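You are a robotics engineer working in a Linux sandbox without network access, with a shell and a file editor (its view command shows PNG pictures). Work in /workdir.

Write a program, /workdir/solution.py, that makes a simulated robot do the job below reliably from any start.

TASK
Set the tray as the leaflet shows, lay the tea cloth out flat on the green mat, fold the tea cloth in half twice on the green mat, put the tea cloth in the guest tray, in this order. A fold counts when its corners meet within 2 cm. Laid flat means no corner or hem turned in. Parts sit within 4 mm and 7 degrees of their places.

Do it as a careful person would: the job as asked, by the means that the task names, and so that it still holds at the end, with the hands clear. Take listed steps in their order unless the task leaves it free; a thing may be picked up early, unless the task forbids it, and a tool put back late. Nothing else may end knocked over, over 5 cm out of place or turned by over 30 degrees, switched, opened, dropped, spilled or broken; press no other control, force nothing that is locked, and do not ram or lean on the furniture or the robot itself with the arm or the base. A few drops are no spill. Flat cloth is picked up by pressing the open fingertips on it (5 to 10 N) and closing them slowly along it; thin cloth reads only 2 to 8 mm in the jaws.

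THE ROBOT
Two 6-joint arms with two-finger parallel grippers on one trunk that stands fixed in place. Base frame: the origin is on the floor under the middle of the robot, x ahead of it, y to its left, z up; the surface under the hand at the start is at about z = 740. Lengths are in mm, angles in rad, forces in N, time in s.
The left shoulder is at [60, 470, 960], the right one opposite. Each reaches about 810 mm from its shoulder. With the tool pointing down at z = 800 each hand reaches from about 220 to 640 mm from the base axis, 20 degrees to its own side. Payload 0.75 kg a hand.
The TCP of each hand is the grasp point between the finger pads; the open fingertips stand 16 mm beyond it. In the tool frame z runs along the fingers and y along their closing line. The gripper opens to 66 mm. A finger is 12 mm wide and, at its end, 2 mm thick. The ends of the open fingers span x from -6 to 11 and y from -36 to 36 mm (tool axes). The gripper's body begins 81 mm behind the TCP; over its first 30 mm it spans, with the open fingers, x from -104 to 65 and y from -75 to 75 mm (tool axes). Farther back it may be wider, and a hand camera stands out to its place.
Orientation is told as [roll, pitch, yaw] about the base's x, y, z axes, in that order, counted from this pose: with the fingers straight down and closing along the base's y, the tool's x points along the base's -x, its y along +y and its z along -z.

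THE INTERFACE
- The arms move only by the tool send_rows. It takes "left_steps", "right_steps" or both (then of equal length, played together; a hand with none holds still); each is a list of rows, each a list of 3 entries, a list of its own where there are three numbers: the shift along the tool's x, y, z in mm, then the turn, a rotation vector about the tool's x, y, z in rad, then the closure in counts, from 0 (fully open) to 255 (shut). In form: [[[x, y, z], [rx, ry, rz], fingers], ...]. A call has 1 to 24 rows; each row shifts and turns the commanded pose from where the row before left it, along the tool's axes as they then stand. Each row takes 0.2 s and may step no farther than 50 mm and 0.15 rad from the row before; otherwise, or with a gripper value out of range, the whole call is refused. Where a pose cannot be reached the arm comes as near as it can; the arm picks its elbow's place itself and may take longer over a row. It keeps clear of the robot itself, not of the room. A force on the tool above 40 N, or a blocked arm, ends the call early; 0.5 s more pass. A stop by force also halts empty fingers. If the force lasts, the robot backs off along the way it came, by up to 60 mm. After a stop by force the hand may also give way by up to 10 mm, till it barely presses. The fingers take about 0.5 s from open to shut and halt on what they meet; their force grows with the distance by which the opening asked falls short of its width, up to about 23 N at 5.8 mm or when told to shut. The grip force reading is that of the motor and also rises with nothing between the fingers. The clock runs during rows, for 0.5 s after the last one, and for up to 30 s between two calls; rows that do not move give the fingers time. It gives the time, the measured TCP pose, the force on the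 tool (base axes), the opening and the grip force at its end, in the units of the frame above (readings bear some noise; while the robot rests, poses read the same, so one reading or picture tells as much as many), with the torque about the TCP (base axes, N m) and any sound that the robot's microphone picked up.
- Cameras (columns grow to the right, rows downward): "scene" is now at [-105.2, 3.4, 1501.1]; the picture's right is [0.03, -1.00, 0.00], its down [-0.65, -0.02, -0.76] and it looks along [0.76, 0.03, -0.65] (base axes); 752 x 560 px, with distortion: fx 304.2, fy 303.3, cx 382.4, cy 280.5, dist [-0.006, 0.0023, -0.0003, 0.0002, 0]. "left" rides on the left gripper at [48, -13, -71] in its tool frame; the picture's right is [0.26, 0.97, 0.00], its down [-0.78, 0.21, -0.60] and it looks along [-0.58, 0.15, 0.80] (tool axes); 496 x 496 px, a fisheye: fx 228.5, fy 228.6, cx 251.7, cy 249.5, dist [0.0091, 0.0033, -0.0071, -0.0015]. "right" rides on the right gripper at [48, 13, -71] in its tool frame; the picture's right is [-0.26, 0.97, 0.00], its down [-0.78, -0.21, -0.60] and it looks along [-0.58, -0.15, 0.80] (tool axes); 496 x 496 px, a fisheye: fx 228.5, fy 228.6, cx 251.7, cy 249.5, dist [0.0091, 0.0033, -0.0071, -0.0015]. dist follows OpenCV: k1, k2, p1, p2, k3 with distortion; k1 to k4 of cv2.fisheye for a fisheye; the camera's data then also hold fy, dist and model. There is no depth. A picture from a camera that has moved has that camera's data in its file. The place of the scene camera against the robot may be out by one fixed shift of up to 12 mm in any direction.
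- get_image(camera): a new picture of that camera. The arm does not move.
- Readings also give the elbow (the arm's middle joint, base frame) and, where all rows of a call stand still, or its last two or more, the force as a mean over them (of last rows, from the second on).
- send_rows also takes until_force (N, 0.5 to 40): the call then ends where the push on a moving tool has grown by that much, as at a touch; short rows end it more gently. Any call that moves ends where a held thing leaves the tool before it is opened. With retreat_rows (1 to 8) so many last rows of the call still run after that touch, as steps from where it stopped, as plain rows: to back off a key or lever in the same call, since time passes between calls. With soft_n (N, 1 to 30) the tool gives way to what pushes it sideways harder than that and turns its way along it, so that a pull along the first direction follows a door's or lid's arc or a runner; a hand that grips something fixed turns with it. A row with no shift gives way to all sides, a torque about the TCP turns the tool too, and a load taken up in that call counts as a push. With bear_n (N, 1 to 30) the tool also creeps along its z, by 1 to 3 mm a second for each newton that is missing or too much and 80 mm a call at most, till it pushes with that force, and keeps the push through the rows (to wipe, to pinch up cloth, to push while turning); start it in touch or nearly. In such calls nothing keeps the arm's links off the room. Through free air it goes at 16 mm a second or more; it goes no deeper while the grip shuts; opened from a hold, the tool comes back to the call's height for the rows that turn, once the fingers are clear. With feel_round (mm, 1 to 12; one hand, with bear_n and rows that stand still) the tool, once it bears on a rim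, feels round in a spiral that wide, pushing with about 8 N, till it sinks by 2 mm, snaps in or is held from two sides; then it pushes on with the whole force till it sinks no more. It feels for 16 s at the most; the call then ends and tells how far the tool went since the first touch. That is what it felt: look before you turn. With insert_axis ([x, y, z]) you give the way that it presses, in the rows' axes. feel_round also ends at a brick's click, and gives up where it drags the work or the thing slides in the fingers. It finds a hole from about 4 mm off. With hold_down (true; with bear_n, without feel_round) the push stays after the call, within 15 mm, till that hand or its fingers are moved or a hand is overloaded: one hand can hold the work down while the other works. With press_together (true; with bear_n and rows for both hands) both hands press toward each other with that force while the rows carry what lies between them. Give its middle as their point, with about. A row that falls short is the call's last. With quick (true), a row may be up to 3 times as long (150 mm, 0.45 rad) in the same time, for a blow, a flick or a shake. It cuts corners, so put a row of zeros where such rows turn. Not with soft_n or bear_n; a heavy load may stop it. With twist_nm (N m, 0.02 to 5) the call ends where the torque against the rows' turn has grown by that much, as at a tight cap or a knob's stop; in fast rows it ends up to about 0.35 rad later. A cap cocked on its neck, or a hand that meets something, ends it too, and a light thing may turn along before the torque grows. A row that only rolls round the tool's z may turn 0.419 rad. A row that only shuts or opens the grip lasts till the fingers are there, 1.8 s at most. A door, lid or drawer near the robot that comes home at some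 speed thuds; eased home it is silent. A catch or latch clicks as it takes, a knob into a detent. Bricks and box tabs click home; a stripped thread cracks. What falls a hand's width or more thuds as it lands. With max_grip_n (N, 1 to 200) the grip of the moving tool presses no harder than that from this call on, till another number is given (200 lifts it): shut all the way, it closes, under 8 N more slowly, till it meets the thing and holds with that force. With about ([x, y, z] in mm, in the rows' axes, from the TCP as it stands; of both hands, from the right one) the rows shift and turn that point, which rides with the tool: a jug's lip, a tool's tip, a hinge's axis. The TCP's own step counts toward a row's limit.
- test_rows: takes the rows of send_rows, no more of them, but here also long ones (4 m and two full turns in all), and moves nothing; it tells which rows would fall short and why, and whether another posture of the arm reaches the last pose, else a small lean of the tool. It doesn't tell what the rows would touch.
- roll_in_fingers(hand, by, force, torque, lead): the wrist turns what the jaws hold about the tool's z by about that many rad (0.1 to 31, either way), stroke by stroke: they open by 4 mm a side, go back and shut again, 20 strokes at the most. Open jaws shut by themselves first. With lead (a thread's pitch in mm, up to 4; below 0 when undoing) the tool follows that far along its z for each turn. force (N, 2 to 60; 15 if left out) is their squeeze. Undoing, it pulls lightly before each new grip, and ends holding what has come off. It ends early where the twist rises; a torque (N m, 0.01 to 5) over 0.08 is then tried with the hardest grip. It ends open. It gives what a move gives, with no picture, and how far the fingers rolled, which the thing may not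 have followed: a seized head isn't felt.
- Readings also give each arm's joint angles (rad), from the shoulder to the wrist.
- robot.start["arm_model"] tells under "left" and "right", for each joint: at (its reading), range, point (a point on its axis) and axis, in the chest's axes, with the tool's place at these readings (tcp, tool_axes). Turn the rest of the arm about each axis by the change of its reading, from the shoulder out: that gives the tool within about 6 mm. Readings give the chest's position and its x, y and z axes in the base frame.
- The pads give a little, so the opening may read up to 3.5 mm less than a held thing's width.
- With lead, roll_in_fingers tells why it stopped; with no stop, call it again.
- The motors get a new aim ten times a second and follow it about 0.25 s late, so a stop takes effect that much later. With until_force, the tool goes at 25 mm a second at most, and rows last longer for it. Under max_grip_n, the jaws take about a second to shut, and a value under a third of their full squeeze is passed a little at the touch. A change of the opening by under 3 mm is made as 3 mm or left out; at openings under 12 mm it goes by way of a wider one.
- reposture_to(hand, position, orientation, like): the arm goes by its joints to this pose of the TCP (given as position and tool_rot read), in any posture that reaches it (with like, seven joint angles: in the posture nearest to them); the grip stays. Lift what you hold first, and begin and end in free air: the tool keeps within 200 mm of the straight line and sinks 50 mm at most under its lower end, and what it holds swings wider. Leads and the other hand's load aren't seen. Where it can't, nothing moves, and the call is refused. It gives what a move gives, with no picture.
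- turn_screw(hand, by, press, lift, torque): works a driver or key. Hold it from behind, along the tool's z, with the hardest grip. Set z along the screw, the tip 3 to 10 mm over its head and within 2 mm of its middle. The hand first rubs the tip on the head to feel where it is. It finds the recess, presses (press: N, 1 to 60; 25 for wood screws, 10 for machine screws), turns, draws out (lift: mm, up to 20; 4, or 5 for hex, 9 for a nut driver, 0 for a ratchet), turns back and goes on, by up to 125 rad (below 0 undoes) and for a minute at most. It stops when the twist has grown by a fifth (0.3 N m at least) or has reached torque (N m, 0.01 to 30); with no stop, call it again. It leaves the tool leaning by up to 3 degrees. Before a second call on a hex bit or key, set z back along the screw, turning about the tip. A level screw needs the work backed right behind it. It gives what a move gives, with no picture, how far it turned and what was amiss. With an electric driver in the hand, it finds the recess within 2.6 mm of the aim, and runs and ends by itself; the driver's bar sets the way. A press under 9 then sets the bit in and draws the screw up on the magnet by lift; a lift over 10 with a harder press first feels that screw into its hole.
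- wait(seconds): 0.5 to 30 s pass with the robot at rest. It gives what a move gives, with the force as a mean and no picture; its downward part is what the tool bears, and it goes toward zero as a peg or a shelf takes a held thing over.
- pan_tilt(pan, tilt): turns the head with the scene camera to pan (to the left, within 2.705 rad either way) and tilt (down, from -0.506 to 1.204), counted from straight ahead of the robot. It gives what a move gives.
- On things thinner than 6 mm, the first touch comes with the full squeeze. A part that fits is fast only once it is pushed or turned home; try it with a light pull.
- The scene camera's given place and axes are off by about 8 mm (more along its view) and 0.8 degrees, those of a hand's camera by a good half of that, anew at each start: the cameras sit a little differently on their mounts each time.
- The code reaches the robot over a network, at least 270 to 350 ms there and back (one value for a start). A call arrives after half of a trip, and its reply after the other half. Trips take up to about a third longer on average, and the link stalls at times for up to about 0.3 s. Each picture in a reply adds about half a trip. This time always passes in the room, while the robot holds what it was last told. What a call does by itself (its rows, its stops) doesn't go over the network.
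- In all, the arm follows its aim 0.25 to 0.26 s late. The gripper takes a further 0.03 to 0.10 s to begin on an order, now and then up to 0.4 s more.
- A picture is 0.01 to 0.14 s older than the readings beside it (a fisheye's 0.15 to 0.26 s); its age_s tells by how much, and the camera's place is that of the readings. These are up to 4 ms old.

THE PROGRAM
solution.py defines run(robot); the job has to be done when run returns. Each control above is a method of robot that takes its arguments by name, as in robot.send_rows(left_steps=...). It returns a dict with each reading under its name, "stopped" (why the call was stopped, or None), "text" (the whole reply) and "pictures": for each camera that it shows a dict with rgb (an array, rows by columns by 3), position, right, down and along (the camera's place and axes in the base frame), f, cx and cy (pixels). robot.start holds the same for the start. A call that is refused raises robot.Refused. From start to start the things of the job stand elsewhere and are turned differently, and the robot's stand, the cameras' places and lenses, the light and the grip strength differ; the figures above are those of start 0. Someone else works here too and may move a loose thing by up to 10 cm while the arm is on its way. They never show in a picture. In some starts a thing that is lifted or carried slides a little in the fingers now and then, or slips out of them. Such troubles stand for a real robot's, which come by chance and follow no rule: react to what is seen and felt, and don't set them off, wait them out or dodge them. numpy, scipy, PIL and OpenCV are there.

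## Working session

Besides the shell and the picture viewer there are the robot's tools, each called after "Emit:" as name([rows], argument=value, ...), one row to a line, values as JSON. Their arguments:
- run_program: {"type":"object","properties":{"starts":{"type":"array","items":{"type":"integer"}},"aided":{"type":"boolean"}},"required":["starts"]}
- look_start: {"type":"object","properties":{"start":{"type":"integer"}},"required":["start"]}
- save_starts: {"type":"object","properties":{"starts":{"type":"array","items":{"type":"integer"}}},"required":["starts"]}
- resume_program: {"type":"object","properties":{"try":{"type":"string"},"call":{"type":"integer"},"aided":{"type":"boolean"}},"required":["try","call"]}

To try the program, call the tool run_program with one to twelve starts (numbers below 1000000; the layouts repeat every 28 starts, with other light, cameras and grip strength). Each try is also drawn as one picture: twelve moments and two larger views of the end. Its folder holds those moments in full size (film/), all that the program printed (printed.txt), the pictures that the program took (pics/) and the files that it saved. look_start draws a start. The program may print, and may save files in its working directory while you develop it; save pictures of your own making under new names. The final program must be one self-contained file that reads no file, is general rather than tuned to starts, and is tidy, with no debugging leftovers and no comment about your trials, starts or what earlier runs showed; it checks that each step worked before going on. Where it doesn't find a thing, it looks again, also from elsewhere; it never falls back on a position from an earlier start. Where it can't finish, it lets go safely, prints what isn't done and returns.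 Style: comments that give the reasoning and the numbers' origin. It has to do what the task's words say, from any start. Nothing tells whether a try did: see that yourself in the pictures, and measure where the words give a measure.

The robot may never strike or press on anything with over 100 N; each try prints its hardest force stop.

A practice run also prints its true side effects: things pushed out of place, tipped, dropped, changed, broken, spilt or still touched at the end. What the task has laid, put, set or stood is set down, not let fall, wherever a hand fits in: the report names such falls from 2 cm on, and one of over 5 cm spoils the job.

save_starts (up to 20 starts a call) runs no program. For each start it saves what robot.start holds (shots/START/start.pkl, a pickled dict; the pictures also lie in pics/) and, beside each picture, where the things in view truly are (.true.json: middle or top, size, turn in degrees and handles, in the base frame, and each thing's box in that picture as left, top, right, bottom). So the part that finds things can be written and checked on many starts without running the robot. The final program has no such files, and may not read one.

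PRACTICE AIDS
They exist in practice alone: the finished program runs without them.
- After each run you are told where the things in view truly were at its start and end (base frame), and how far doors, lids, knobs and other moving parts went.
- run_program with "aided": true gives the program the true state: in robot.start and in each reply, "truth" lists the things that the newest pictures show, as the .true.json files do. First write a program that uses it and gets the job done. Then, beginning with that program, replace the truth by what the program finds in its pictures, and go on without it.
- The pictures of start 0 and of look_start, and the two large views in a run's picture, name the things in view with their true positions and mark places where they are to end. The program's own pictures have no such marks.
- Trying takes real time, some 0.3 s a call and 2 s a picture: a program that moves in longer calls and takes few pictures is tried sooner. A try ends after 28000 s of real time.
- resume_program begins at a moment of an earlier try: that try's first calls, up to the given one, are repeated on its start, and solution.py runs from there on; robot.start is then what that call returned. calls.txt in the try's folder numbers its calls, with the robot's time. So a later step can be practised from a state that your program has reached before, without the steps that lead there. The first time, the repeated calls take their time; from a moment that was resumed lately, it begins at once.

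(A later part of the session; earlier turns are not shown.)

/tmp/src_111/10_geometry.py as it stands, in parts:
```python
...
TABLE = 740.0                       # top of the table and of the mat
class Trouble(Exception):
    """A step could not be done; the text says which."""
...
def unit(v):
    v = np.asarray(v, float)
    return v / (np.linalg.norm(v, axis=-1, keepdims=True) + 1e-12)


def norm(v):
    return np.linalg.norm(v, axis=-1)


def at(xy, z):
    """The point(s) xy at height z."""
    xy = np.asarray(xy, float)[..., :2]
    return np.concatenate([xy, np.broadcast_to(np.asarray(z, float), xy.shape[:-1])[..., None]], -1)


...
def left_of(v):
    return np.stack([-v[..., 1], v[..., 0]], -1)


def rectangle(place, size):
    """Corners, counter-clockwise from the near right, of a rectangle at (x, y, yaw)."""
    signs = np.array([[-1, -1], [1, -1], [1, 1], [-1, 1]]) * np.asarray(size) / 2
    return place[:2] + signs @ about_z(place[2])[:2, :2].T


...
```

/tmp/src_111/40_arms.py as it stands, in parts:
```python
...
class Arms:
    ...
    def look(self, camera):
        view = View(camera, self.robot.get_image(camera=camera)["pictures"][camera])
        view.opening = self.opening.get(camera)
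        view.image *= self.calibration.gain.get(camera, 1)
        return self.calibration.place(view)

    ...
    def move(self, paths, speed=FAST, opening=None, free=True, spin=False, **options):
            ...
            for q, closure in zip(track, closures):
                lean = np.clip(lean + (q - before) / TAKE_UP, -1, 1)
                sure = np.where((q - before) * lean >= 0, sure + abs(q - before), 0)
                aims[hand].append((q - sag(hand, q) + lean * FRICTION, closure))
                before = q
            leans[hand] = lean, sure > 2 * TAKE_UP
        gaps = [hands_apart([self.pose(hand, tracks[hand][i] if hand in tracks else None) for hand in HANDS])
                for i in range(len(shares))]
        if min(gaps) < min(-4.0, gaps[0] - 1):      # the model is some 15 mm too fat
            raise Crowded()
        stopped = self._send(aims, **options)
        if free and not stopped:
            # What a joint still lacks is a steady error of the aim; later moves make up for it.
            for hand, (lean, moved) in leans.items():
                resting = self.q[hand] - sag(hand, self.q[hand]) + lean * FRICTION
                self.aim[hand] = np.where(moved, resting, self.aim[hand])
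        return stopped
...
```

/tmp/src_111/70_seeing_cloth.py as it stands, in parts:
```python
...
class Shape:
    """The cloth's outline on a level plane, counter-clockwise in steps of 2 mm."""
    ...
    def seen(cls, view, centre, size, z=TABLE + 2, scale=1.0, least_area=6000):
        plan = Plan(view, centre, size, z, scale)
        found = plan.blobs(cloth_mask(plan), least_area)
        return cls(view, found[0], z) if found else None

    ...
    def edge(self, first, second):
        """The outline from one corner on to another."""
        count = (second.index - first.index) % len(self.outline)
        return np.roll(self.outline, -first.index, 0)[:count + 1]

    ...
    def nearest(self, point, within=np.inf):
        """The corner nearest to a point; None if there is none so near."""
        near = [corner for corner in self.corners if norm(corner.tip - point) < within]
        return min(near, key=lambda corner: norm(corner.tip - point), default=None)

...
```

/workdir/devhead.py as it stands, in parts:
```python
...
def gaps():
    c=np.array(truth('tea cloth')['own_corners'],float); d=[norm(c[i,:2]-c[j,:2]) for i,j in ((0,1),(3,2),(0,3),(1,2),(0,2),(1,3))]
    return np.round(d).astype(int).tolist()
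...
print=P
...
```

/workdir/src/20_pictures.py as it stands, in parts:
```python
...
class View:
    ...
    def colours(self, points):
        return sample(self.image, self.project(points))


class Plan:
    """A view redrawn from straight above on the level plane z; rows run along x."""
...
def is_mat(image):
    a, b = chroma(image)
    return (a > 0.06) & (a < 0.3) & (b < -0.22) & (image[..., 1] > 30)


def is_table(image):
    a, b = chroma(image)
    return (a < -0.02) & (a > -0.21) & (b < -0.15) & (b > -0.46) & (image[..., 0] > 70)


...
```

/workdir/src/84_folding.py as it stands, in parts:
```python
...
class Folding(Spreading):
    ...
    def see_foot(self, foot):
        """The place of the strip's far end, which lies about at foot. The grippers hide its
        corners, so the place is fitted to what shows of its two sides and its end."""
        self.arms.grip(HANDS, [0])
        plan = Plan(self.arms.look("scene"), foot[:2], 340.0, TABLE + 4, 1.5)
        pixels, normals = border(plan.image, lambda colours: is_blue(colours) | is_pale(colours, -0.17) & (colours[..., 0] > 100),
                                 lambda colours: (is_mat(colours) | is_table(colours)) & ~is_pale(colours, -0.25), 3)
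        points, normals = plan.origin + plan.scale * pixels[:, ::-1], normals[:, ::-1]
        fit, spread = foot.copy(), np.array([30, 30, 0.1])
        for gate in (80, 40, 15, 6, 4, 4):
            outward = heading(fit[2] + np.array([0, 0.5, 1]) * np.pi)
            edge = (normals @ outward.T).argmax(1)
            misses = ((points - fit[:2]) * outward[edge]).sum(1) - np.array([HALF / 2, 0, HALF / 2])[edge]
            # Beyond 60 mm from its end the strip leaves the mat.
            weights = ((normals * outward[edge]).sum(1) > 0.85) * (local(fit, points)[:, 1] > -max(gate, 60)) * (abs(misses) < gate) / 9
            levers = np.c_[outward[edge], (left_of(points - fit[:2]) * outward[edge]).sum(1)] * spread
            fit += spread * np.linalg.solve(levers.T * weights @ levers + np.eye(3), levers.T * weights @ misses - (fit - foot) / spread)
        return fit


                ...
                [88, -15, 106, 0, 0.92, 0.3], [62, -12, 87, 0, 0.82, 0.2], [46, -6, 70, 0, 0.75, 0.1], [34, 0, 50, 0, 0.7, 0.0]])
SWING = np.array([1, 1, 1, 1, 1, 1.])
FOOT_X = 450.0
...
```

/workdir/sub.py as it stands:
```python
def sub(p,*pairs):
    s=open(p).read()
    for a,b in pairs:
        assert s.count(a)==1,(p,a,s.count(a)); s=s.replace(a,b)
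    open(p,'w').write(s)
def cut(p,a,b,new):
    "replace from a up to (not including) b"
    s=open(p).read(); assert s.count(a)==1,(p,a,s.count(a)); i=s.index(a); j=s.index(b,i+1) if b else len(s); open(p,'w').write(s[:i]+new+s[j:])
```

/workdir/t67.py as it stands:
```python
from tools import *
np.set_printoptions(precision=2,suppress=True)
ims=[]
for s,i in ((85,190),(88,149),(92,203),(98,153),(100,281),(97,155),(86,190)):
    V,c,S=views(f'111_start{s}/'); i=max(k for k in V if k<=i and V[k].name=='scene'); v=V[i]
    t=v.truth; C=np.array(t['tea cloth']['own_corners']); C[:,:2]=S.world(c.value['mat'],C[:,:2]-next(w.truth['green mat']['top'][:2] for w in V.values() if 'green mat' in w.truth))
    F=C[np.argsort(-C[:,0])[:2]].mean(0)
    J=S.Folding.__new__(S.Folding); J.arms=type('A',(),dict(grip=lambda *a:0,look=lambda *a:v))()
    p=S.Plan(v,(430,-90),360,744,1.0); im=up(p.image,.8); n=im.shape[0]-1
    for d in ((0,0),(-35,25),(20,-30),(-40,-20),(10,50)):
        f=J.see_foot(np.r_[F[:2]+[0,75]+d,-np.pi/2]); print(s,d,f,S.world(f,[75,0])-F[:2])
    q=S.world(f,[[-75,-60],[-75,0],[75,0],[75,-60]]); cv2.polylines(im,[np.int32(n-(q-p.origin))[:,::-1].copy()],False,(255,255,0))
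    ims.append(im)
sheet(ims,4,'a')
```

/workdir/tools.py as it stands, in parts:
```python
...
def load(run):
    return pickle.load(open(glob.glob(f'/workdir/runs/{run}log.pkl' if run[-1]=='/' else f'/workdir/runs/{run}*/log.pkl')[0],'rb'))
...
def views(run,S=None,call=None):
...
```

View /workdir/v/a.png

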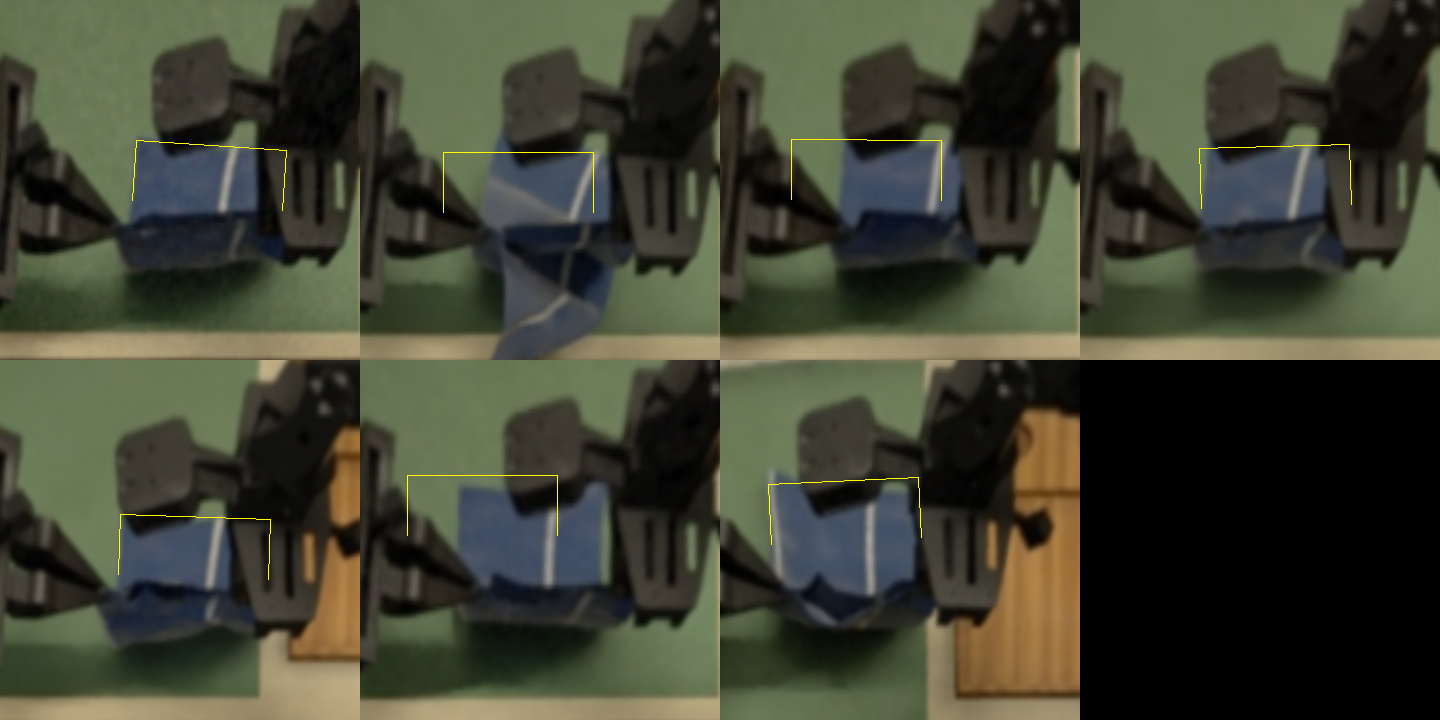

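```bash
cd /workdir; cat > /tmp/ed3.py <<'EOF'
from sub import *
p='src/84_folding.py'
cut(p,'        plan = Plan(self.arms.look("scene"), foot[:2], 340.0','        fit, spread = foot.copy()','''        shape = Shape.seen(self.arms.look("scene"), foot[:2], 340.0, TABLE + 4, least_area=3000)
        if shape is None:
            raise Trouble("the strip's far end is not to be seen")
        normals = left_of(unit(np.roll(shape.outline, 3, 0) - np.roll(shape.outline, -3, 0)))
        beside = shape.view.colours(at(shape.outline + 6 * normals, TABLE))
        free = (is_mat(beside) | is_table(beside)) & (beside[:, 1] > 60)
        points, normals = shape.outline[free], normals[free]
''')
sub(p,("SWING = np.array([1, 1, 1, 1, 1, 1.])","SWING = np.array([1, 1, 1, 1.5, 0.35, 0.45])"))
sub('src/40_arms.py',('min(-4.0, gaps[0] - 1)','min(-6.0, gaps[0] - 1)'))
EOF
PYTHONPATH=. python3 /tmp/ed3.py; python3 t67.py
```

```text
85 (0, 0) [ 464.96 -122.49   -1.67] [-3.82 -0.87]
85 (-35, 25) [ 464.94 -122.48   -1.67] [-3.83 -0.86]
85 (20, -30) [ 464.96 -122.5    -1.67] [-3.82 -0.88]
85 (-40, -20) [ 464.94 -122.5    -1.67] [-3.86 -0.88]
85 (10, 50) [ 464.96 -122.46   -1.67] [-3.79 -0.85]
88 (0, 0) [ 462.   -121.19   -1.77] [ 1.29 -0.34]
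88 (-35, 25) [ 462.12 -121.22   -1.76] [ 1.82 -0.45]
88 (20, -30) [ 462.6  -121.59   -1.78] [ 1.01 -0.55]
88 (-40, -20) [ 462.49 -121.5    -1.78] [ 1.32 -0.55]
88 (10, 50) [ 462.16 -121.17   -1.77] [ 1.56 -0.34]
92 (0, 0) [ 467.31 -107.56   -1.62] [-4.81  0.52]
92 (-35, 25) [ 467.28 -107.53   -1.62] [-4.8   0.54]
92 (20, -30) [ 467.33 -107.6    -1.62] [-4.84  0.48]
92 (-40, -20) [ 467.28 -107.58   -1.62] [-4.86  0.5 ]
92 (10, 50) [ 467.32 -107.51   -1.62] [-4.73  0.56]
98 (0, 0) [ 463.84 -112.84   -1.65] [-2.17  0.01]
98 (-35, 25) [ 463.8  -112.78   -1.64] [-2.1   0.06]
98 (20, -30) [ 463.88 -112.9    -1.65] [-2.25 -0.04]
98 (-40, -20) [ 463.82 -112.85   -1.65] [-2.2 -0. ]
98 (10, 50) [ 463.58 -112.36   -1.63] [-1.52  0.43]
100 (0, 0) [ 450.7  -106.05   -1.6 ] [-1.47 -1.44]
100 (-35, 25) [ 450.67 -106.02   -1.6 ] [-1.46 -1.41]
100 (20, -30) [ 450.72 -106.08   -1.61] [-1.5  -1.47]
100 (-40, -20) [ 450.67 -106.06   -1.61] [-1.54 -1.46]
100 (10, 50) [ 450.71 -105.99   -1.6 ] [-1.38 -1.39]
97 (0, 0) [479.6  -83.66  -1.64] [-9.54 -0.24]
97 (-35, 25) [479.55 -83.68  -1.64] [-9.64 -0.25]
97 (20, -30) [479.61 -83.67  -1.64] [-9.53 -0.24]
97 (-40, -20) [479.5  -83.71  -1.64] [-9.75 -0.28]
97 (10, 50) [479.66 -83.62  -1.64] [-9.4 -0.2]
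86 (0, 0) [486.84 -38.61  -1.69] [ 2.53 -8.5 ]
86 (-35, 25) [486.82 -38.6   -1.69] [ 2.51 -8.48]
86 (20, -30) [486.85 -38.63  -1.69] [ 2.53 -8.51]
86 (-40, -20) [486.82 -38.63  -1.69] [ 2.49 -8.51]
86 (10, 50) [486.85 -38.59  -1.69] [ 2.55 -8.47]
```

View /workdir/v/a.png

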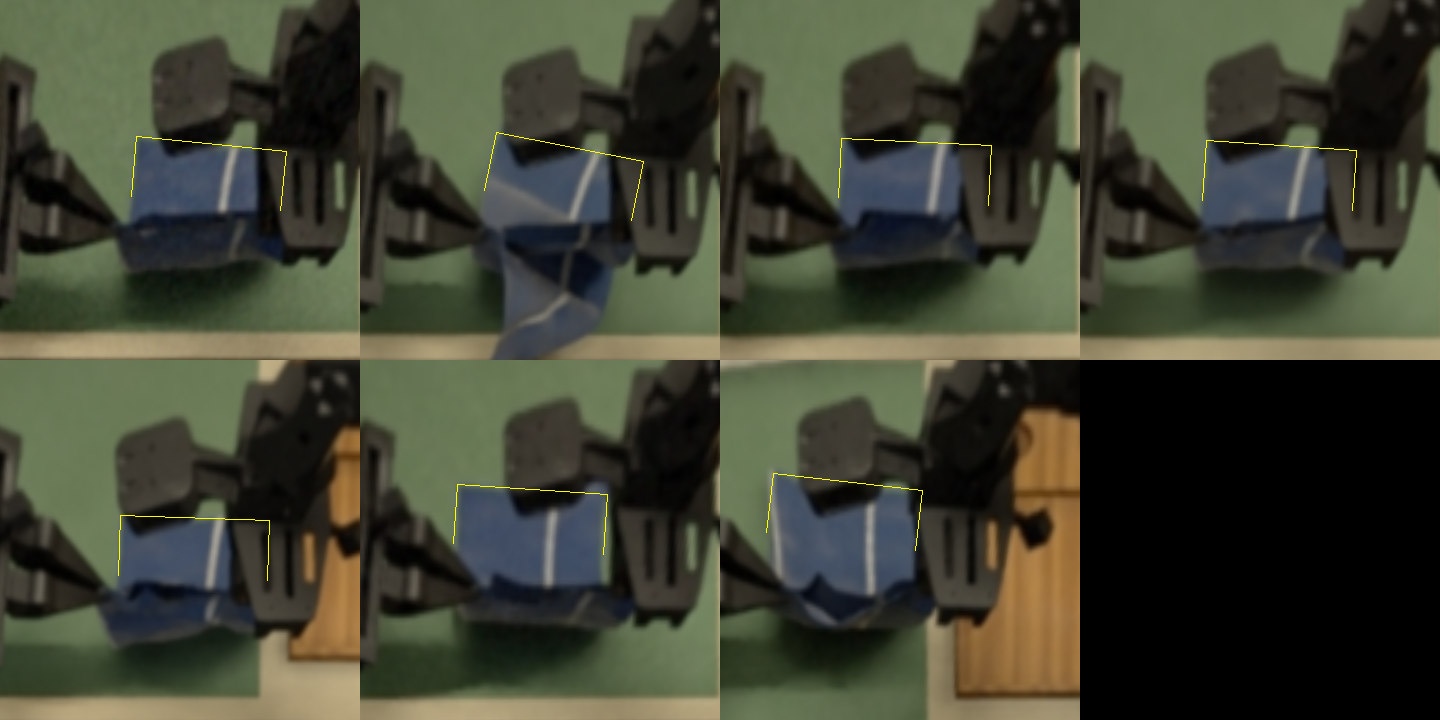

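```bash
cd /workdir; sed -i 's/foot\[:2\], 340.0, TABLE + 4, least_area=3000)/foot[:2], 340.0, least_area=3000)/' src/84_folding.py; cat t63.py; grep -h "SURVEY\|> " runs/111_start101/out.txt | cut -c1-170 | head -60; grep -h "SURVEY\|> " runs/111_start96/out.txt | cut -c1-170 | head -70
```

```text
from tools import *
import sys
ims=[]
for a in sys.argv[1:]:
  run,idx=a.split(':'); V,c,S=views(run+'/'); m=next(w.truth['green mat']['top'][:2] for w in V.values() if 'green mat' in w.truth)
  for i in eval(idx+','):
    v=V[i]; p=S.Plan(v,c.value['mat'][:2],400,742,1.5); im=up(p.image,.8); n=im.shape[0]-1
    C=np.array(v.truth['tea cloth']['own_corners']); C[:,:2]=S.world(c.value['mat'],C[:,:2]-m)
    for k,q in enumerate(C):
        w=v.on_plane(v.project(q),742); r,cc=(w[:2]-p.origin)/1.5; cv2.circle(im,(int(n-cc),int(n-r)),4,[(255,0,0),(255,255,0),(0,255,255),(255,0,255)][k],1)
    cv2.putText(im,run[-3:]+' %d'%i,(5,15),0,.5,(255,255,0),1); ims.append(im)
sheet(ims,6,'a')
[30] SURVEY in t 49 area 0.28 box 164 185 0.32 791.00 [[329, 367, 750], [299, 200, 749], [431, 172, 745], [483, 342, 745]] [170, 178, 156, 135, 220, 232]
[30] > out_of_basket
[47] SURVEY out_of_basket t 103 area 0.53 box 236 310 0.53 783.00 [[271, 93, 741], [486, -83, 741], [444, 177, 770], [344, 254, 746]] [278, 126, 177, 263, 192, 366]
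[47] > hang_and_lay True True {'left': [273.0, 90.0], 'right': [487.0, -79.0]}
[68] SURVEY hang_and_lay t 163 area 0.74 box 283 265 0.78 777.00 [[314, 113, 753], [337, -162, 742], [550, -153, 741], [603, 109, 744]] [276, 267, 289, 213, 356, 380]
[68] > hang_and_lay True True {'left': [609.0, 110.0], 'right': [321.0, 108.0]}
[92] SURVEY hang_and_lay t 234 area 0.92 box 307 299 0.96 762.00 [[300, -160, 742], [590, -188, 741], [603, 109, 741], [308, 115, 743]] [291, 295, 275, 297, 405, 414]
[92] > hang_and_lay False True {'left': [605.0, 111.0], 'right': [593.0, -188.0]}
[112] SURVEY hang_and_lay t 294 area 0.90 lack 2.9 0.95 764.00 [[333, -179, 748], [599, -158, 741], [636, 97, 741], [348, 116, 742]] [267, 289, 295, 258, 410, 372]
[119] > stroke {'left': ([367.0, 96.0], [-18.0, 11.0]), 'right': ([608.0, -145.0], [14.0, -23.0])}
[121] SURVEY stroke t 316 area 0.88 lack 3.7 0.93 756.00 [[335, -175, 750], [607, -170, 741], [628, 87, 741], [348, 114, 742]] [272, 281, 289, 258, 393, 384]
[127] > stroke {'left': ([603.0, 76.0], [24.0, 22.0]), 'right': ([362.0, -158.0], [-14.0, -12.0])}
[129] SURVEY stroke t 339 area 0.94 lack 2.3 0.98 757.00 [[325, -179, 745], [605, -171, 741], [651, 95, 741], [357, 118, 743]] [280, 295, 299, 270, 426, 381]
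[136] > stroke {'left': ([375.0, 97.0], [-19.0, 11.0]), 'right': ([616.0, -152.0], [7.0, -21.0])}
[138] SURVEY stroke t 361 area 0.93 lack 2.0 0.96 753.00 [[325, -174, 745], [605, -188, 741], [637, 91, 741], [350, 120, 742]] [280, 288, 295, 281, 409, 400]
[144] > stroke {'left': ([368.0, 100.0], [-12.0, 7.0]), 'right': ([615.0, -166.0], [2.0, -17.0])}
[146] SURVEY stroke t 382 area 0.92 lack 2.0 0.96 753.00 [[323, -176, 745], [602, -194, 741], [639, 85, 741], [351, 118, 743]] [280, 290, 295, 281, 410, 400]
[150] > stroke {'left': ([370.0, 98.0], [-14.0, 7.0]), 'right': ([610.0, -174.0], [1.0, -17.0])}
[152] SURVEY stroke t 400 area 0.92 lack 2.5 0.97 753.00 [[318, -181, 746], [598, -200, 741], [635, 77, 741], [348, 114, 743]] [281, 289, 297, 279, 409, 401]
[152] > hang_and_lay True True {'left': [349.0, 113.0], 'right': [323.0, -184.0]}
[176] SURVEY hang_and_lay t 461 area 0.84 lack 5.4 0.87 770.00 [[325, -166, 751], [604, -140, 754], [567, 88, 741], [312, 127, 742]] [280, 258, 293, 231, 351, 396]
[181] > stroke {'left': ([576.0, 83.0], [18.0, 39.0]), 'right': ([353.0, -153.0], [-17.0, -13.0])}
[183] SURVEY stroke t 483 area 0.80 lack 6.9 0.84 769.00 [[320, -160, 745], [593, -117, 753], [587, 119, 742], [316, 133, 741]] [276, 271, 293, 236, 386, 373]
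[187] > stroke {'left': ([576.0, 93.0], [-2.0, 34.0]), 'right': ([585.0, -103.0], [2.0, -34.0])}
[189] SURVEY stroke t 502 area 0.80 lack 6.8 0.84 765.00 [[321, -160, 745], [596, -112, 753], [586, 123, 741], [316, 133, 741]] [279, 270, 293, 235, 388, 372]
[195] > stroke {'left': ([337.0, 116.0], [-18.0, -7.0]), 'right': ([593.0, -99.0], [19.0, -46.0])}
[197] SURVEY stroke t 525 area 0.89 box 301 302 0.94 758.00 [[320, -177, 744], [610, -145, 752], [590, 89, 741], [301, 122, 741]] [292, 291, 300, 235, 379, 408]
[197] > hang_and_lay True True {'left': [330.0, -178.0], 'right': [621.0, -147.0]}
[223] SURVEY hang_and_lay t 591 area 0.93 lack 3.3 0.97 755.00 [[305, 95, 744], [309, -163, 750], [593, -174, 741], [596, 121, 742]] [258, 295, 292, 284, 394, 404]
[223] > hang_and_lay True True {'left': [315.0, -163.0], 'right': [600.0, -175.0]}
[249] SURVEY hang_and_lay t 663 area 0.93 lack 2.5 0.97 756.00 [[594, 133, 745], [322, 122, 747], [315, -154, 749], [594, -162, 742]] [272, 279, 295, 276, 400, 393]
[30] SURVEY in t 47 area 0.28 box 165 182 0.32 791.00 [[291, 276, 750], [309, 107, 749], [444, 118, 745], [445, 296, 745]] [170, 178, 155, 135, 220, 233]
[30] > out_of_basket
[47] SURVEY out_of_basket t 98 area 0.60 box 279 273 0.60 785.00 [[239, 26, 741], [485, -119, 741], [472, 106, 742], [357, 205, 745]] [286, 152, 214, 225, 246, 348]
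[50] > make_room (np.float64(-270.3783866292045), np.float64(93.6216133707955)) [372.  202.    0.1]
[52] SURVEY room t 115 area 0.63 box 282 282 0.62 780.00 [[236, 26, 737], [485, -119, 741], [471, 107, 742], [366, 217, 745]] [288, 152, 231, 226, 249, 356]
[52] > hang_and_lay True True {'left': [234.0, 25.0], 'right': [480.0, -115.0]}
[76] SURVEY hang_and_lay t 178 area 0.86 box 295 294 0.90 764.00 [[339, 92, 746], [335, -202, 741], [604, -203, 744], [534, 18, 741]] [294, 232, 209, 269, 397, 297]
[76] > hang_and_lay True True {'left': [341.0, 86.0], 'right': [334.0, -201.0]}
[98] SURVEY hang_and_lay t 238 area 0.88 box 291 299 0.91 760.00 [[313, 81, 756], [331, -206, 746], [604, -210, 744], [546, 35, 741]] [288, 252, 237, 273, 412, 323]
[98] > hang_and_lay True True {'left': [327.0, 64.0], 'right': [333.0, -208.0]}
[122] SURVEY hang_and_lay t 295 area 0.89 box 292 296 0.92 761.00 [[312, 86, 756], [331, -197, 741], [607, -204, 744], [567, 59, 741]] [284, 266, 256, 276, 414, 348]
[122] > hang_and_lay True True {'left': [327.0, 71.0], 'right': [331.0, -198.0]}
[147] SURVEY hang_and_lay t 353 area 0.85 box 298 293 0.88 760.00 [[286, 84, 747], [321, -188, 742], [591, -190, 744], [527, 31, 741]] [274, 230, 247, 270, 410, 301]
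[147] > hang_and_lay True True {'left': [592.0, 43.0], 'right': [286.0, 83.0]}
[175] SURVEY hang_and_lay t 422 area 0.85 box 288 300 0.89 769.00 [[318, -205, 742], [580, -142, 747], [521, 148, 745], [322, 40, 741]] [269, 226, 245, 296, 407, 316]
[175] > hang_and_lay False True {'left': [521.0, 147.0], 'right': [578.0, -141.0]}
[199] SURVEY hang_and_lay t 490 area 0.90 box 298 307 0.95 755.00 [[333, -218, 745], [616, -198, 741], [626, 85, 748], [364, 37, 741]] [284, 266, 257, 283, 421, 345]
[199] > hang_and_lay True True {'left': [622.0, 85.0], 'right': [340.0, 48.0]}
[223] SURVEY hang_and_lay t 549 area 0.88 lack 4.6 0.93 756.00 [[553, -243, 744], [582, 49, 741], [302, 83, 743], [323, -167, 741]] [293, 251, 242, 282, 411, 337]
[229] > stroke {'left': ([562.0, 35.0], [40.0, 9.0]), 'right': ([322.0, -179.0], [-19.0, -17.0])}
[232] SURVEY stroke t 573 area 0.88 lack 3.8 0.93 753.00 [[556, -241, 744], [618, 45, 743], [328, 82, 742], [320, -171, 741]] [293, 253, 246, 292, 395, 368]
[236] > stroke {'left': ([344.0, 66.0], [-6.0, 6.0]), 'right': ([537.0, -223.0], [35.0, -6.0])}
[238] SURVEY stroke t 592 area 0.93 lack 3.1 0.97 751.00 [[589, -241, 743], [617, 50, 743], [325, 88, 742], [338, -178, 741]] [292, 266, 259, 294, 422, 360]
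[248] > stroke {'left': ([598.0, 33.0], [13.0, 13.0]), 'right': ([342.0, -194.0], [-28.0, -9.0])}
[251] SURVEY stroke t 619 area 0.89 lack 3.2 0.94 753.00 [[569, -242, 744], [622, 48, 743], [328, 80, 741], [327, -176, 741]] [295, 256, 251, 296, 402, 370]
[258] > stroke {'left': ([602.0, 32.0], [7.0, 7.0]), 'right': ([330.0, -192.0], [-26.0, -8.0])}
[261] SURVEY stroke t 643 area 0.90 lack 3.0 0.95 753.00 [[565, -246, 744], [625, 42, 742], [333, 84, 741], [317, -172, 741]] [294, 256, 259, 295, 403, 375]
```

```bash
cd /workdir; python3 t63.py 111_start101:92,112,138,152,197,249 111_start96:76,98,122,199,238,261; cat > t69.py <<'EOF'
from tools import *
np.set_printoptions(precision=2,suppress=True)
V,c,S=views('111_start101/')
for i in (92,197):
    s=S.Shape.seen(V[i],c.value['mat'][:2],(560,1300)); print([(k.tip.round().tolist(),round(k.angle,2)) for k in s.corners],s.size)
    cs=[s.nearest(p,60) for p in S.rectangle(s.place,s.size)]
    print([(2*len(s.edge(a,b)),round(S.norm(a.tip-b.tip))) for a,b in zip(cs,cs[1:]+cs)] if all(cs) else cs)
EOF
python3 t69.py
```

```text
[([326.0, -156.0], np.float64(2.0)), ([593.0, -188.0], np.float64(1.46)), ([605.0, 111.0], np.float64(1.58)), ([312.0, 110.0], np.float64(1.47))] [307.99 299.81]
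[(276, 269), (298, 299), (298, 293), (274, 267)]
[([330.0, -178.0], np.float64(1.17)), ([621.0, -147.0], np.float64(1.48)), ([579.0, 109.0], np.float64(2.38)), ([303.0, 121.0], np.float64(1.54))] [301.67 302.18]
[(306, 293), (270, 260), (288, 276), (302, 300)]
```

View /workdir/v/a.png

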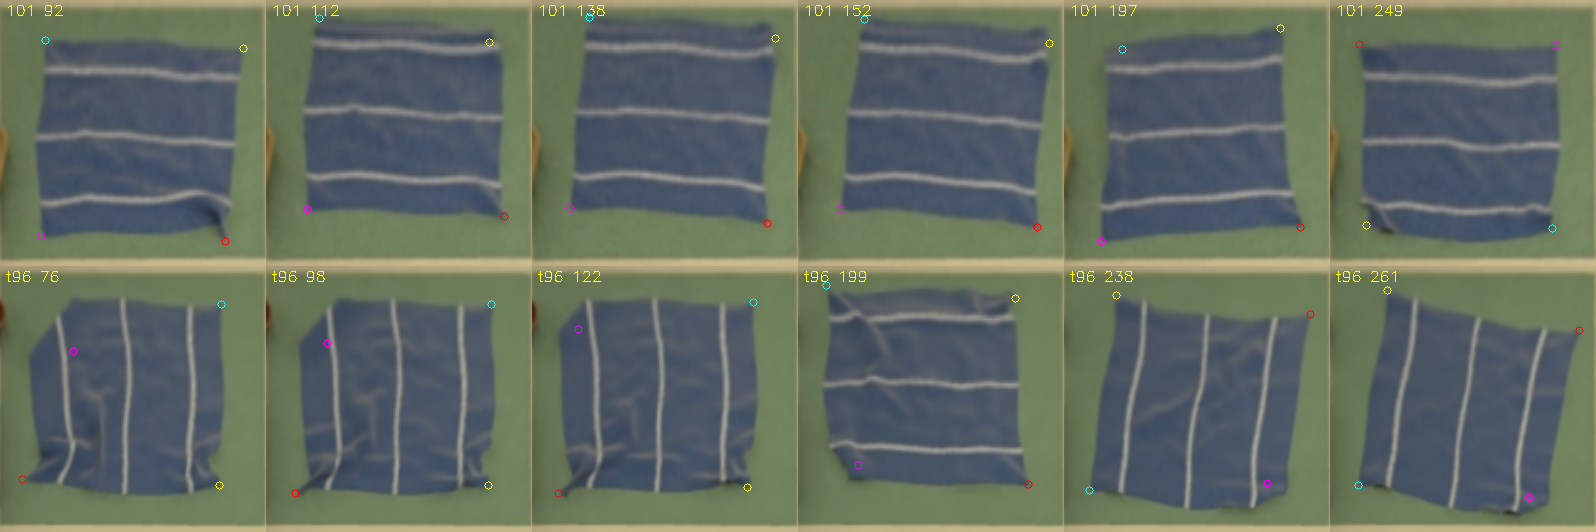

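```bash
cd /workdir; cat > t70.py <<'EOF'
import glob,pickle,re
for r in ('106','110','111'):
  for d in sorted(glob.glob(f'runs/{r}_start*')):
    L=pickle.load(open(d+'/log.pkl','rb')); t=[x[2]['time'] for x in L if 'time' in x[2]][-1]
    real=re.findall(r'real ([\d.]+)',open(d+'/out.txt').read())[-1]; print(d[5:],'robot',int(t),'real',real,'calls',len(L),'pics',sum(x[0]=='get_image' for x in L),'moves',sum(x[0]=='send_rows' for x in L))
EOF
python3 t70.py; cat runs/106_start56/out.txt | cut -c1-200 | tail -42
```

```text
106_start29 robot 681 real 1117.39 calls 277 pics 45 moves 229
106_start30 robot 724 real 922.81 calls 297 pics 47 moves 247
106_start36 robot 478 real 828.80 calls 186 pics 46 moves 137
106_start37 robot 692 real 1091.82 calls 278 pics 50 moves 225
106_start44 robot 548 real 983.62 calls 222 pics 53 moves 166
106_start45 robot 586 real 998.94 calls 238 pics 52 moves 183
106_start49 robot 626 real 1109.30 calls 251 pics 55 moves 193
106_start50 robot 717 real 1191.82 calls 287 pics 51 moves 233
106_start54 robot 692 real 1086.57 calls 273 pics 49 moves 221
106_start56 robot 573 real 594.80 calls 350 pics 107 moves 240
106_start71 robot 374 real 431.04 calls 244 pics 78 moves 163
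106_start79 robot 462 real 503.90 calls 288 pics 88 moves 197
110_start57 robot 542 real 1008.99 calls 216 pics 48 moves 165
110_start58 robot 467 real 833.42 calls 201 pics 46 moves 152
110_start60 robot 408 real 797.89 calls 165 pics 42 moves 120
110_start64 robot 584 real 997.77 calls 229 pics 48 moves 178
110_start65 robot 495 real 911.64 calls 200 pics 45 moves 152
110_start70 robot 572 real 928.40 calls 229 pics 46 moves 180
110_start72 robot 562 real 875.25 calls 216 pics 45 moves 168
110_start73 robot 427 real 741.81 calls 173 pics 43 moves 127
110_start74 robot 565 real 957.83 calls 221 pics 47 moves 171
110_start77 robot 423 real 776.78 calls 174 pics 43 moves 128
110_start78 robot 593 real 1073.26 calls 243 pics 51 moves 189
110_start82 robot 575 real 886.66 calls 229 pics 46 moves 180
111_start100 robot 671 real 1465.27 calls 286 pics 53 moves 230
111_start101 robot 663 real 1291.50 calls 250 pics 42 moves 205
111_start85 robot 651 real 1506.14 calls 268 pics 51 moves 214
111_start86 robot 564 real 1310.37 calls 237 pics 52 moves 182
111_start88 robot 642 real 1533.15 calls 252 pics 50 moves 199
111_start89 robot 17 real 20.47 calls 14 pics 4 moves 1
111_start90 robot 674 real 1499.40 calls 265 pics 57 moves 205
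111_start92 robot 686 real 1498.50 calls 287 pics 52 moves 232
111_start93 robot 637 real 1392.37 calls 259 pics 45 moves 211
111_start96 robot 643 real 1355.94 calls 262 pics 42 moves 217
111_start97 robot 473 real 1150.63 calls 197 pics 49 moves 145
111_start98 robot 623 real 1479.58 calls 238 pics 47 moves 188
[302] > recover t 481 the mug lid is not where it was
[302] trying again: the mug lid is not where it was
[307] survey {'drip bowl': ([-1.0, 1.0, 0.0], 0), 'tea mug': ([1.0, 1.0, 0.0], 0), 'tea infuser': ([1.0, 0.0, 0.0], 0), 'mug lid': ([82.0, -43.0, -82.0], 0)}
[307] SNAP
[307] > seat t 490 mug lid
[310] > take t 496 right mug lid
[313] measure mug lid (1.0, 0.02) true [ 550.  -350.7  822. ] tilt 0 guess [ 82.  -43.3 -82. ] seen None 7
[313] > recover t 502 the mug lid is not where it was
[313] trying again: the mug lid is not where it was
[318] survey {'drip bowl': ([-1.0, 1.0, 0.0], 0), 'tea mug': ([1.0, 1.0, 0.0], 0), 'tea infuser': ([1.0, 0.0, 0.0], 0), 'mug lid': ([82.0, -43.0, -82.0], 0)}
[318] SNAP
[318] > seat t 512 mug lid
[321] > take t 518 right mug lid
[324] measure mug lid (1.0, 0.02) true [ 550.  -350.7  822. ] tilt 0 guess [ 82.  -43.3 -82. ] seen None 7
[324] > recover t 524 the mug lid is not where it was
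[324] trying again: the mug lid is not where it was
[329] survey {'drip bowl': ([-1.0, 1.0, 0.0], 0), 'tea mug': ([1.0, 1.0, 0.0], 0), 'tea infuser': ([1.0, -0.0, 0.0], 0), 'mug lid': ([82.0, -43.0, -82.0], 0)}
[329] SNAP
[329] > seat t 534 mug lid
[332] > take t 540 right mug lid
[335] measure mug lid (1.0, 0.02) true [ 550.  -350.7  822. ] tilt 0 guess [ 82.  -43.3 -82. ] seen None 7
[335] > recover t 546 the mug lid is not where it was
[335] trying again: the mug lid is not where it was
[340] survey {'drip bowl': ([-1.0, 1.0, 0.0], 0), 'tea mug': ([1.0, 1.0, 0.0], 0), 'tea infuser': ([1.0, 0.0, 0.0], 0), 'mug lid': ([82.0, -43.0, -82.0], 0)}
[340] SNAP
[340] > seat t 556 mug lid
[343] > take t 562 right mug lid
[346] measure mug lid (1.0, 0.02) true [ 550.  -350.7  822. ] tilt 0 guess [ 82.  -43.3 -82. ] seen None 8
[346] > recover t 568 the mug lid is not where it was
[346] trying again: the mug lid is not where it was
[349] Traceback (most recent call last):
  File "solution.py", line 2476, in go
    try: f(Rec(robot))
         ~^^^^^^^^^^^^
  File "solution.py", line 2604, in run
    J=setting(A); J.set_tray(); A.park(); A.look('scene')
                  ~~~~~~~~~~^^
  File "solution.py", line 1399, in set_tray
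    raise Trouble("the %s is not in its place" % part.name)
<run_path>.Trouble: the mug lid is not in its place

[349] real 594.80
```

```bash
cd /workdir; python3 t54.py 110; diff /tmp/src_110/84_folding.py src/84_folding.py | grep '^<' | tail -22
```

```text
110_start57
  laid      139 far top-bot [ 1 -2  6] near top-bot [3 5 4] [2.2, 32.2] 
  shut      149 far top-bot [ 1 -1  6] near top-bot [2 1 8] [2.2, 2.4] ('tip->', array([-14,  -6, -11]), array([-16,  -7, -19]))
  foot      156 far top-bot [ 1 -2  6] near top-bot [-1  7  9] [ 464.1 -117.1   -1.6] 
  down      160 rel bottom [2 0] [-41  12] [-48   6] z [ 4 13 10  8] [2.4, 2.4] ('tipR', array([-35,  29,   8]))
  S_second  173 rel bottom [ 3 -1] [17 23] [ 8 12] z [ 2  9  1 20] box 156 158 
  S_slide_  181 rel bottom [1 4] [-17  22] [-10  10] z [ 1  7  1 16] box 170 161 
  tab       192 rel bottom [2 2] [-18  21] [-9  1] z [ 1  6  1 16] [59.4, 7.8] 
  stowed    195 rel bottom [ 3 -5] [-16  14] [-9 -6] z [ 8 13  8 22] [59.4, 7.8] 
  S_into_t  199 rel bottom [ 3 -5] [-16  14] [-8 -6] z [ 8 13  7 21] box 156 170 
  S_slide_  207 rel bottom [ 4 -5] [-15  13] [-8 -6] z [ 8 13  7 21] box 163 167 
  S_slide_  213 rel bottom [ 3 -4] [-16  14] [-9 -5] z [ 9 13  7 21] box 164 165 
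  S_slide_  215 rel bottom [ 3 -4] [-16  14] [-9 -5] z [ 9 13  7 21] box 166 162 
110_start58
  laid      141 far top-bot [-10 -14   3] near top-bot [-7 -1  8] [2.2, 32.3] 
  shut      151 far top-bot [-11 -14   2] near top-bot [-10  -2   6] [2.2, 10.2] ('tip->', array([-34,   3,   1]), array([-24,   5,  -5]))
  foot      159 far top-bot [-10 -11   5] near top-bot [ 3 -2 10] [459.2 -60.1  -1.7] 
  down      163 rel bottom [-12 -12] [-29   4] [-38   6] z [ 1  5 32 25] [2.2, 2.4] ('tipR', array([-37,  20,  12]))
  S_second  172 rel bottom [-13 -11] [15  6] [1 6] z [ 1  6  2 10] box 148 165 
  S_slide_  180 rel bottom [ 10 -13] [-8 18] [-10   7] z [1 5 2 7] box 163 158 
  tab       191 rel bottom [ 11 -11] [-9 17] [-10   1] z [1 4 1 9] [59.2, 7.7] 
  stowed    194 rel bottom [  9 -13] [-17  22] [-12  -7] z [ 7 11  7 22] [59.2, 7.7] 
  S_into_t  198 rel bottom [  8 -12] [-17  23] [-13  -6] z [ 7 12  7 22] box 159 169 
  S_into_t  200 rel bottom [  8 -12] [-17  23] [-13  -6] z [ 7 12  7 22] box 158 169 
110_start60
  laid      105 far top-bot [ -8 -13   3] near top-bot [-6 -5  6] [2.8, 32.2] 
  shut      115 far top-bot [ -8 -12   3] near top-bot [ -5 -14   6] [2.8, 2.3] ('tip->', array([-23, -17, -11]), array([-18,  -3, -17]))
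  foot      122 far top-bot [-10 -11   3] near top-bot [ 19 -13   1] [ 462.2 -110.9   -1.7] 
  down      126 rel bottom [-10 -11] [-44  -4] [-48  15] z [ 1  1 19 26] [3.0, 2.3] ('tipR', array([-40,  21,   9]))
  S_second  135 rel bottom [ -9 -11] [-17  -8] [-31   0] z [ 1  3 16 35] box 159 156 
  S_slide_  144 rel bottom [11 -9] [ 6 -9] [  1 -30] z [ 1  2 14 32] box 168 153 
  tab       155 rel bottom [10 -9] [  4 -11] [  0 -32] z [ 1  1  4 28] [59.6, 8.1] 
  stowed    158 rel bottom [ 10 -10] [ -2 -10] [ -7 -38] z [ 7  9 11 34] [59.6, 8.1] 
  S_into_t  162 rel bottom [10 -9] [ -2 -11] [ -6 -39] z [ 7  9 11 34] box 159 170 
  S_into_t  164 rel bottom [10 -9] [ -2 -11] [ -6 -39] z [ 7  9 11 34] box 159 170 
110_start64
  laid      162 far top-bot [ 7 -4  8] near top-bot [11 -6  2] [2.4, 31.9] 
  shut      172 far top-bot [ 8 -6  8] near top-bot [  4  -3 -11] [2.4, 2.4] ('tip->', array([-40,  -9,   9]), array([-44,  -6,  20]))
  foot      179 far top-bot [ 7 -5  8] near top-bot [ 5 -4 -5] [ 431.1 -106.7   -1.5] 
  down      186 rel bottom [ 6 -5] [-10  21] [-10  26] z [ 1 13 35 39] [3.0, 2.4] ('tipR', array([-32,  20,  15]))
  S_second  197 rel bottom [ 7 -6] [35 30] [ 5 44] z [ 1 10  5 42] box 148 157 
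  S_slide_  205 rel bottom [6 8] [-29  37] [-39  -7] z [ 1  8  6 52] box 161 155 
  S_slide_  211 rel bottom [5 8] [-33  33] [-34 -22] z [ 1  8  6 53] box 162 156 
  tab       221 rel bottom [4 8] [-29  28] [-29 -22] z [ 1  8  7 50] [59.9, 3.0] 
  stowed    224 rel bottom [4 7] [-12  24] [-24  12] z [ 7 14 12 11] [59.9, 3.0] 
  S_into_t  228 rel bottom [4 8] [-12  24] [-24  12] z [ 7 14 11 11] box 168 163 
110_start65
  laid      136 far top-bot [ 8 -2  7] near top-bot [9 7 4] [2.0, 32.2] 
  shut      146 far top-bot [ 7 -2  7] near top-bot [9 2 8] [2.0, 2.3] ('tip->', array([-8, -2, -6]), array([-17,  -4, -14]))
  foot      153 far top-bot [ 6 -4  7] near top-bot [ 2 13  0] [455.3 -89.6  -1.5] 
  down      157 rel bottom [ 8 -3] [-38   5] [-38  -6] z [ 1  9 13 18] [2.3, 2.3] ('tipR', array([-37,  18,  11]))
  S_second  170 rel bottom [ 8 -1] [ 5 19] [-6 11] z [ 1  8 21 26] box 157 156 
  S_slide_  179 rel bottom [2 8] [-18  11] [-14  -4] z [ 1  8 17 24] box 164 154 
  tab       190 rel bottom [2 8] [-16   8] [-13 -10] z [ 1  8 17 23] [59.7, 7.0] 
  stowed    193 rel bottom [5 5] [-13  -1] [-10 -21] z [ 7 14 25 30] [59.7, 7.2] 
  S_into_t  197 rel bottom [4 5] [-13   0] [-10 -21] z [ 7 14 23 31] box 161 157 
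  S_into_t  199 rel bottom [4 5] [-13   0] [-10 -21] z [ 7 14 23 31] box 161 157 
110_start70
  laid      190 far top-bot [-10 -27   1] near top-bot [-10 -10   3] [2.4, 32.2] 
  shut      200 far top-bot [-12 -29   2] near top-bot [-15  -7   9] [2.4, 2.4] ('tip->', array([-35, -10,  11]), array([-20,  -3,   2]))
  foot      207 far top-bot [-21 -25   2] near top-bot [ 2  4 17] [ 446.1 -117.9   -1.7] 
  down      211 rel bottom [-23 -26] [-42   4] [-56  -3] z [ 1  3 33 27] [2.4, 2.4] ('tipR', array([-57,  13,  11]))
  S_second  220 rel bottom [-22 -26] [-16  -4] [-44  -3] z [ 1  2  4 36] box 155 167 
  S_slide_  228 rel bottom [ 25 -23] [  2 -16] [  1 -43] z [ 1  2  3 35] box 169 160 
110_start72
  laid      181 far top-bot [ 6 -2  0] near top-bot [10 -4  1] [2.2, 32.2] 
  shut      191 far top-bot [ 6 -3  0] near top-bot [ 6  0 -4] [2.2, 2.5] ('tip->', array([-33,  -9,   4]), array([-39,  -9,   8]))
  foot      198 far top-bot [ 5 -3  0] near top-bot [ 1  0 -2] [ 442.  -114.5   -1.5] 
  down      202 rel bottom [ 5 -3] [-23  18] [-24  14] z [ 2  2 32 35] [2.5, 2.2] ('tipR', array([-39,  26,  12]))
  S_second  215 rel bottom [ 6 -1] [ 9 23] [10 21] z [1 2 2 3] box 147 155 
110_start73
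  laid      114 far top-bot [-11 -12   3] near top-bot [-2 -4  0] [2.2, 32.3] 
  shut      124 far top-bot [-11 -12   3] near top-bot [-16  -6  11] [2.3, 2.4] ('tip->', array([-35,  -8,  -1]), array([-19,  -2, -12]))
  foot      131 far top-bot [-13 -10   1] near top-bot [ 6 -4 21] [ 459.4 -105.2   -1.7] 
  down      135 rel bottom [-14  -9] [-24  11] [-39  10] z [ 2  4 30 18] [2.3, 2.5] ('tipR', array([-28,  29,  12]))
  S_second  144 rel bottom [-14  -9] [19 10] [-9  6] z [ 2  4 13 15] box 168 159 
  S_slide_  152 rel bottom [ 10 -12] [-18  17] [ -5 -11] z [ 1  4 16 18] box 161 168 
  tab       163 rel bottom [ 11 -12] [-15  16] [ -1 -20] z [ 1  4 11 11] [59.3, 7.9] 
  stowed    166 rel bottom [  9 -11] [-18  10] [ -5 -25] z [ 7 10 19 21] [59.3, 8.0] 
  S_into_t  170 rel bottom [ 10 -11] [-17  10] [ -3 -24] z [ 7 10 19 20] box 157 167 
  S_into_t  172 rel bottom [ 10 -11] [-17  10] [ -3 -24] z [ 7 10 19 20] box 157 167 
110_start74
  laid      161 far top-bot [1 0 1] near top-bot [3 1 1] [2.4, 32.3] 
  shut      171 far top-bot [1 1 2] near top-bot [10 -5  1] [2.0, 2.4] ('tip->', array([-19,  -7,  -7]), array([-29,  -2,  -8]))
  foot      178 far top-bot [2 0 2] near top-bot [ 2  7 -7] [ 458.  -105.5   -1.6] 
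  down      182 rel bottom [2 0] [-35   9] [-32   2] z [ 7  9 21 27] [2.6, 2.4] ('tipR', array([-38,  27,   7]))
  S_second  195 rel bottom [3 1] [-18  14] [-4  8] z [7 8 7 8] box 137 158 
  S_slide_  203 rel bottom [-1  3] [-19 -12] [-12  -1] z [5 6 8 5] box 167 138 
  tab       213 rel bottom [-1  3] [-17 -14] [-11  -2] z [5 5 6 5] [59.5, 7.0] 
  stowed    216 rel bottom [0 2] [-16 -16] [-10   0] z [11 13 12 12] [59.5, 3.7] 
  S_into_t  220 rel bottom [0 2] [-17 -16] [-10   1] z [11 12 11 12] box 162 143 
110_start77
  laid      114 far top-bot [-9 -9  4] near top-bot [-3 -4  8] [2.3, 32.2] 
  shut      124 far top-bot [-7 -8  4] near top-bot [ -9 -12   5] [2.3, 2.6] ('tip->', array([-28, -12,  -9]), array([-19,   0, -14]))
  foot      131 far top-bot [-15  -8   5] near top-bot [10 -2  9] [ 463.5 -106.3   -1.7] 
  down      135 rel bottom [-13  -7] [-35   9] [-50  14] z [ 4  8 23 23] [2.3, 2.3] ('tipR', array([-34,  31,   8]))
  S_second  144 rel bottom [-13  -7] [7 8] [-19   6] z [ 1  7  8 15] box 159 156 
  S_slide_  153 rel bottom [  5 -13] [-11   9] [-10  -8] z [ 1  6  1 13] box 161 161 
  tab       164 rel bottom [  6 -11] [-10  12] [ -9 -16] z [1 5 1 9] [59.4, 7.2] 
  stowed    167 rel bottom [  4 -13] [-17   9] [ -6 -26] z [ 7 12  7 15] [59.4, 7.0] 
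  S_into_t  171 rel bottom [  5 -14] [-16   8] [ -5 -26] z [ 7 12  7 15] box 152 171 
  S_into_t  173 rel bottom [  5 -14] [-16   8] [ -5 -26] z [ 7 12  7 15] box 152 171 
110_start78
  laid      186 far top-bot [ -8 -13   4] near top-bot [-6 -6  8] [2.2, 32.0] 
  shut      196 far top-bot [ -9 -13   3] near top-bot [-14 -14  -1] [2.2, 2.2] ('tip->', array([-27,  -9, -13]), array([-13,   5, -12]))
  foot      203 far top-bot [-10 -11   3] near top-bot [ 3 -7  8] [463.6 -99.   -1.8] 
  down      207 rel bottom [-10  -7] [-44  -1] [-52   6] z [ 4 16 21 18] [2.2, 2.2] ('tipR', array([-40,  23,   9]))
  S_second  216 rel bottom [-8 -9] [-12  -4] [-28   3] z [ 3  7 27 28] box 161 155 
  S_slide_  224 rel bottom [ 9 -9] [ 2 -7] [ -5 -22] z [ 3  7 27 28] box 163 151 
  tab       235 rel bottom [ 9 -9] [  8 -15] [  0 -34] z [ 2  5 13 27] [59.0, 2.9] 
  stowed    238 rel bottom [  9 -10] [  9 -15] [  1 -35] z [ 7 10 15 37] [59.0, 2.9] 
  S_into_t  242 rel bottom [  9 -10] [  8 -14] [  0 -34] z [ 7 10 14 37] box 160 160 
110_start82
  laid      194 far top-bot [ 1 -4  4] near top-bot [5 3 7] [2.3, 31.9] 
  shut      204 far top-bot [ 2 -4  4] near top-bot [  2 -13   7] [2.3, 2.5] ('tip->', array([-20,  -9, -10]), array([-22,   4, -17]))
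  foot      211 far top-bot [ 1 -4  4] near top-bot [12  7  8] [ 457.8 -109.3   -1.5] 
  down      215 rel bottom [ 2 -2] [-36   9] [-51  13] z [ 5 10 21 30] [2.3, 2.5] ('tipR', array([-40,  24,  10]))
  S_second  228 rel bottom [ 2 -3] [15 19] [0 9] z [ 6  9  1 18] box 150 158 
<             tip = at(near.outmost(heading(place[2] - 1.0), tip, 50), TABLE + 4)
<             path = [arms.swung("right", grip - back * along + rise * UP, axes)
<             arms.move({"right": path}, SLOW)
<             arms.glide(["right"], np.linspace(14, FULL_OPEN, 6))
<             arms.move({"right": path[1::-1]}, SLOW)
<     def page(self, foot, span, stations):
<         fingertips' distance from that, their height, and the angle by which the end has turned over."""
<         goal = np.array([max(FOOT_X, self.mat[0] - MAT_SIZE[0] / 2 + HALF + 15), *place[1:]])
<         up = [self.page(foot, span, [(270, 80, 0.5)]), self.page(goal, span, LIFTED)]
<         stations = np.c_[HALF + 5 - (HALF + 5 - END_TAB) * np.sin(shares), 10 + 114 * np.cos(shares), np.pi / 2 + shares]
<         arms.move(self.page(foot, span, stations), SLOW)
<         self.slip_off(HANDS)
<         """The place of the strip's far end, which lies about at foot."""
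<         shape = Shape.seen(self.arms.look("scene"), foot[:2], 320.0, least_area=3000)
<         out, along = heading(foot[2]), left_of(heading(foot[2]))
<         crease, hems = (shape.outmost(s * out + along, world(foot, [s * HALF / 2, 0]), 80) for s in (-1, 1))
<         if abs(norm(hems - crease) - HALF) > 30:
<             raise Trouble("the strip's far end does not lie flat")
<         return np.r_[(hems + crease) / 2, bearing(hems - crease)]
< SLANT = 0.5
< END_TAB = 40.0
< HEMS_INSET = 48.0
```

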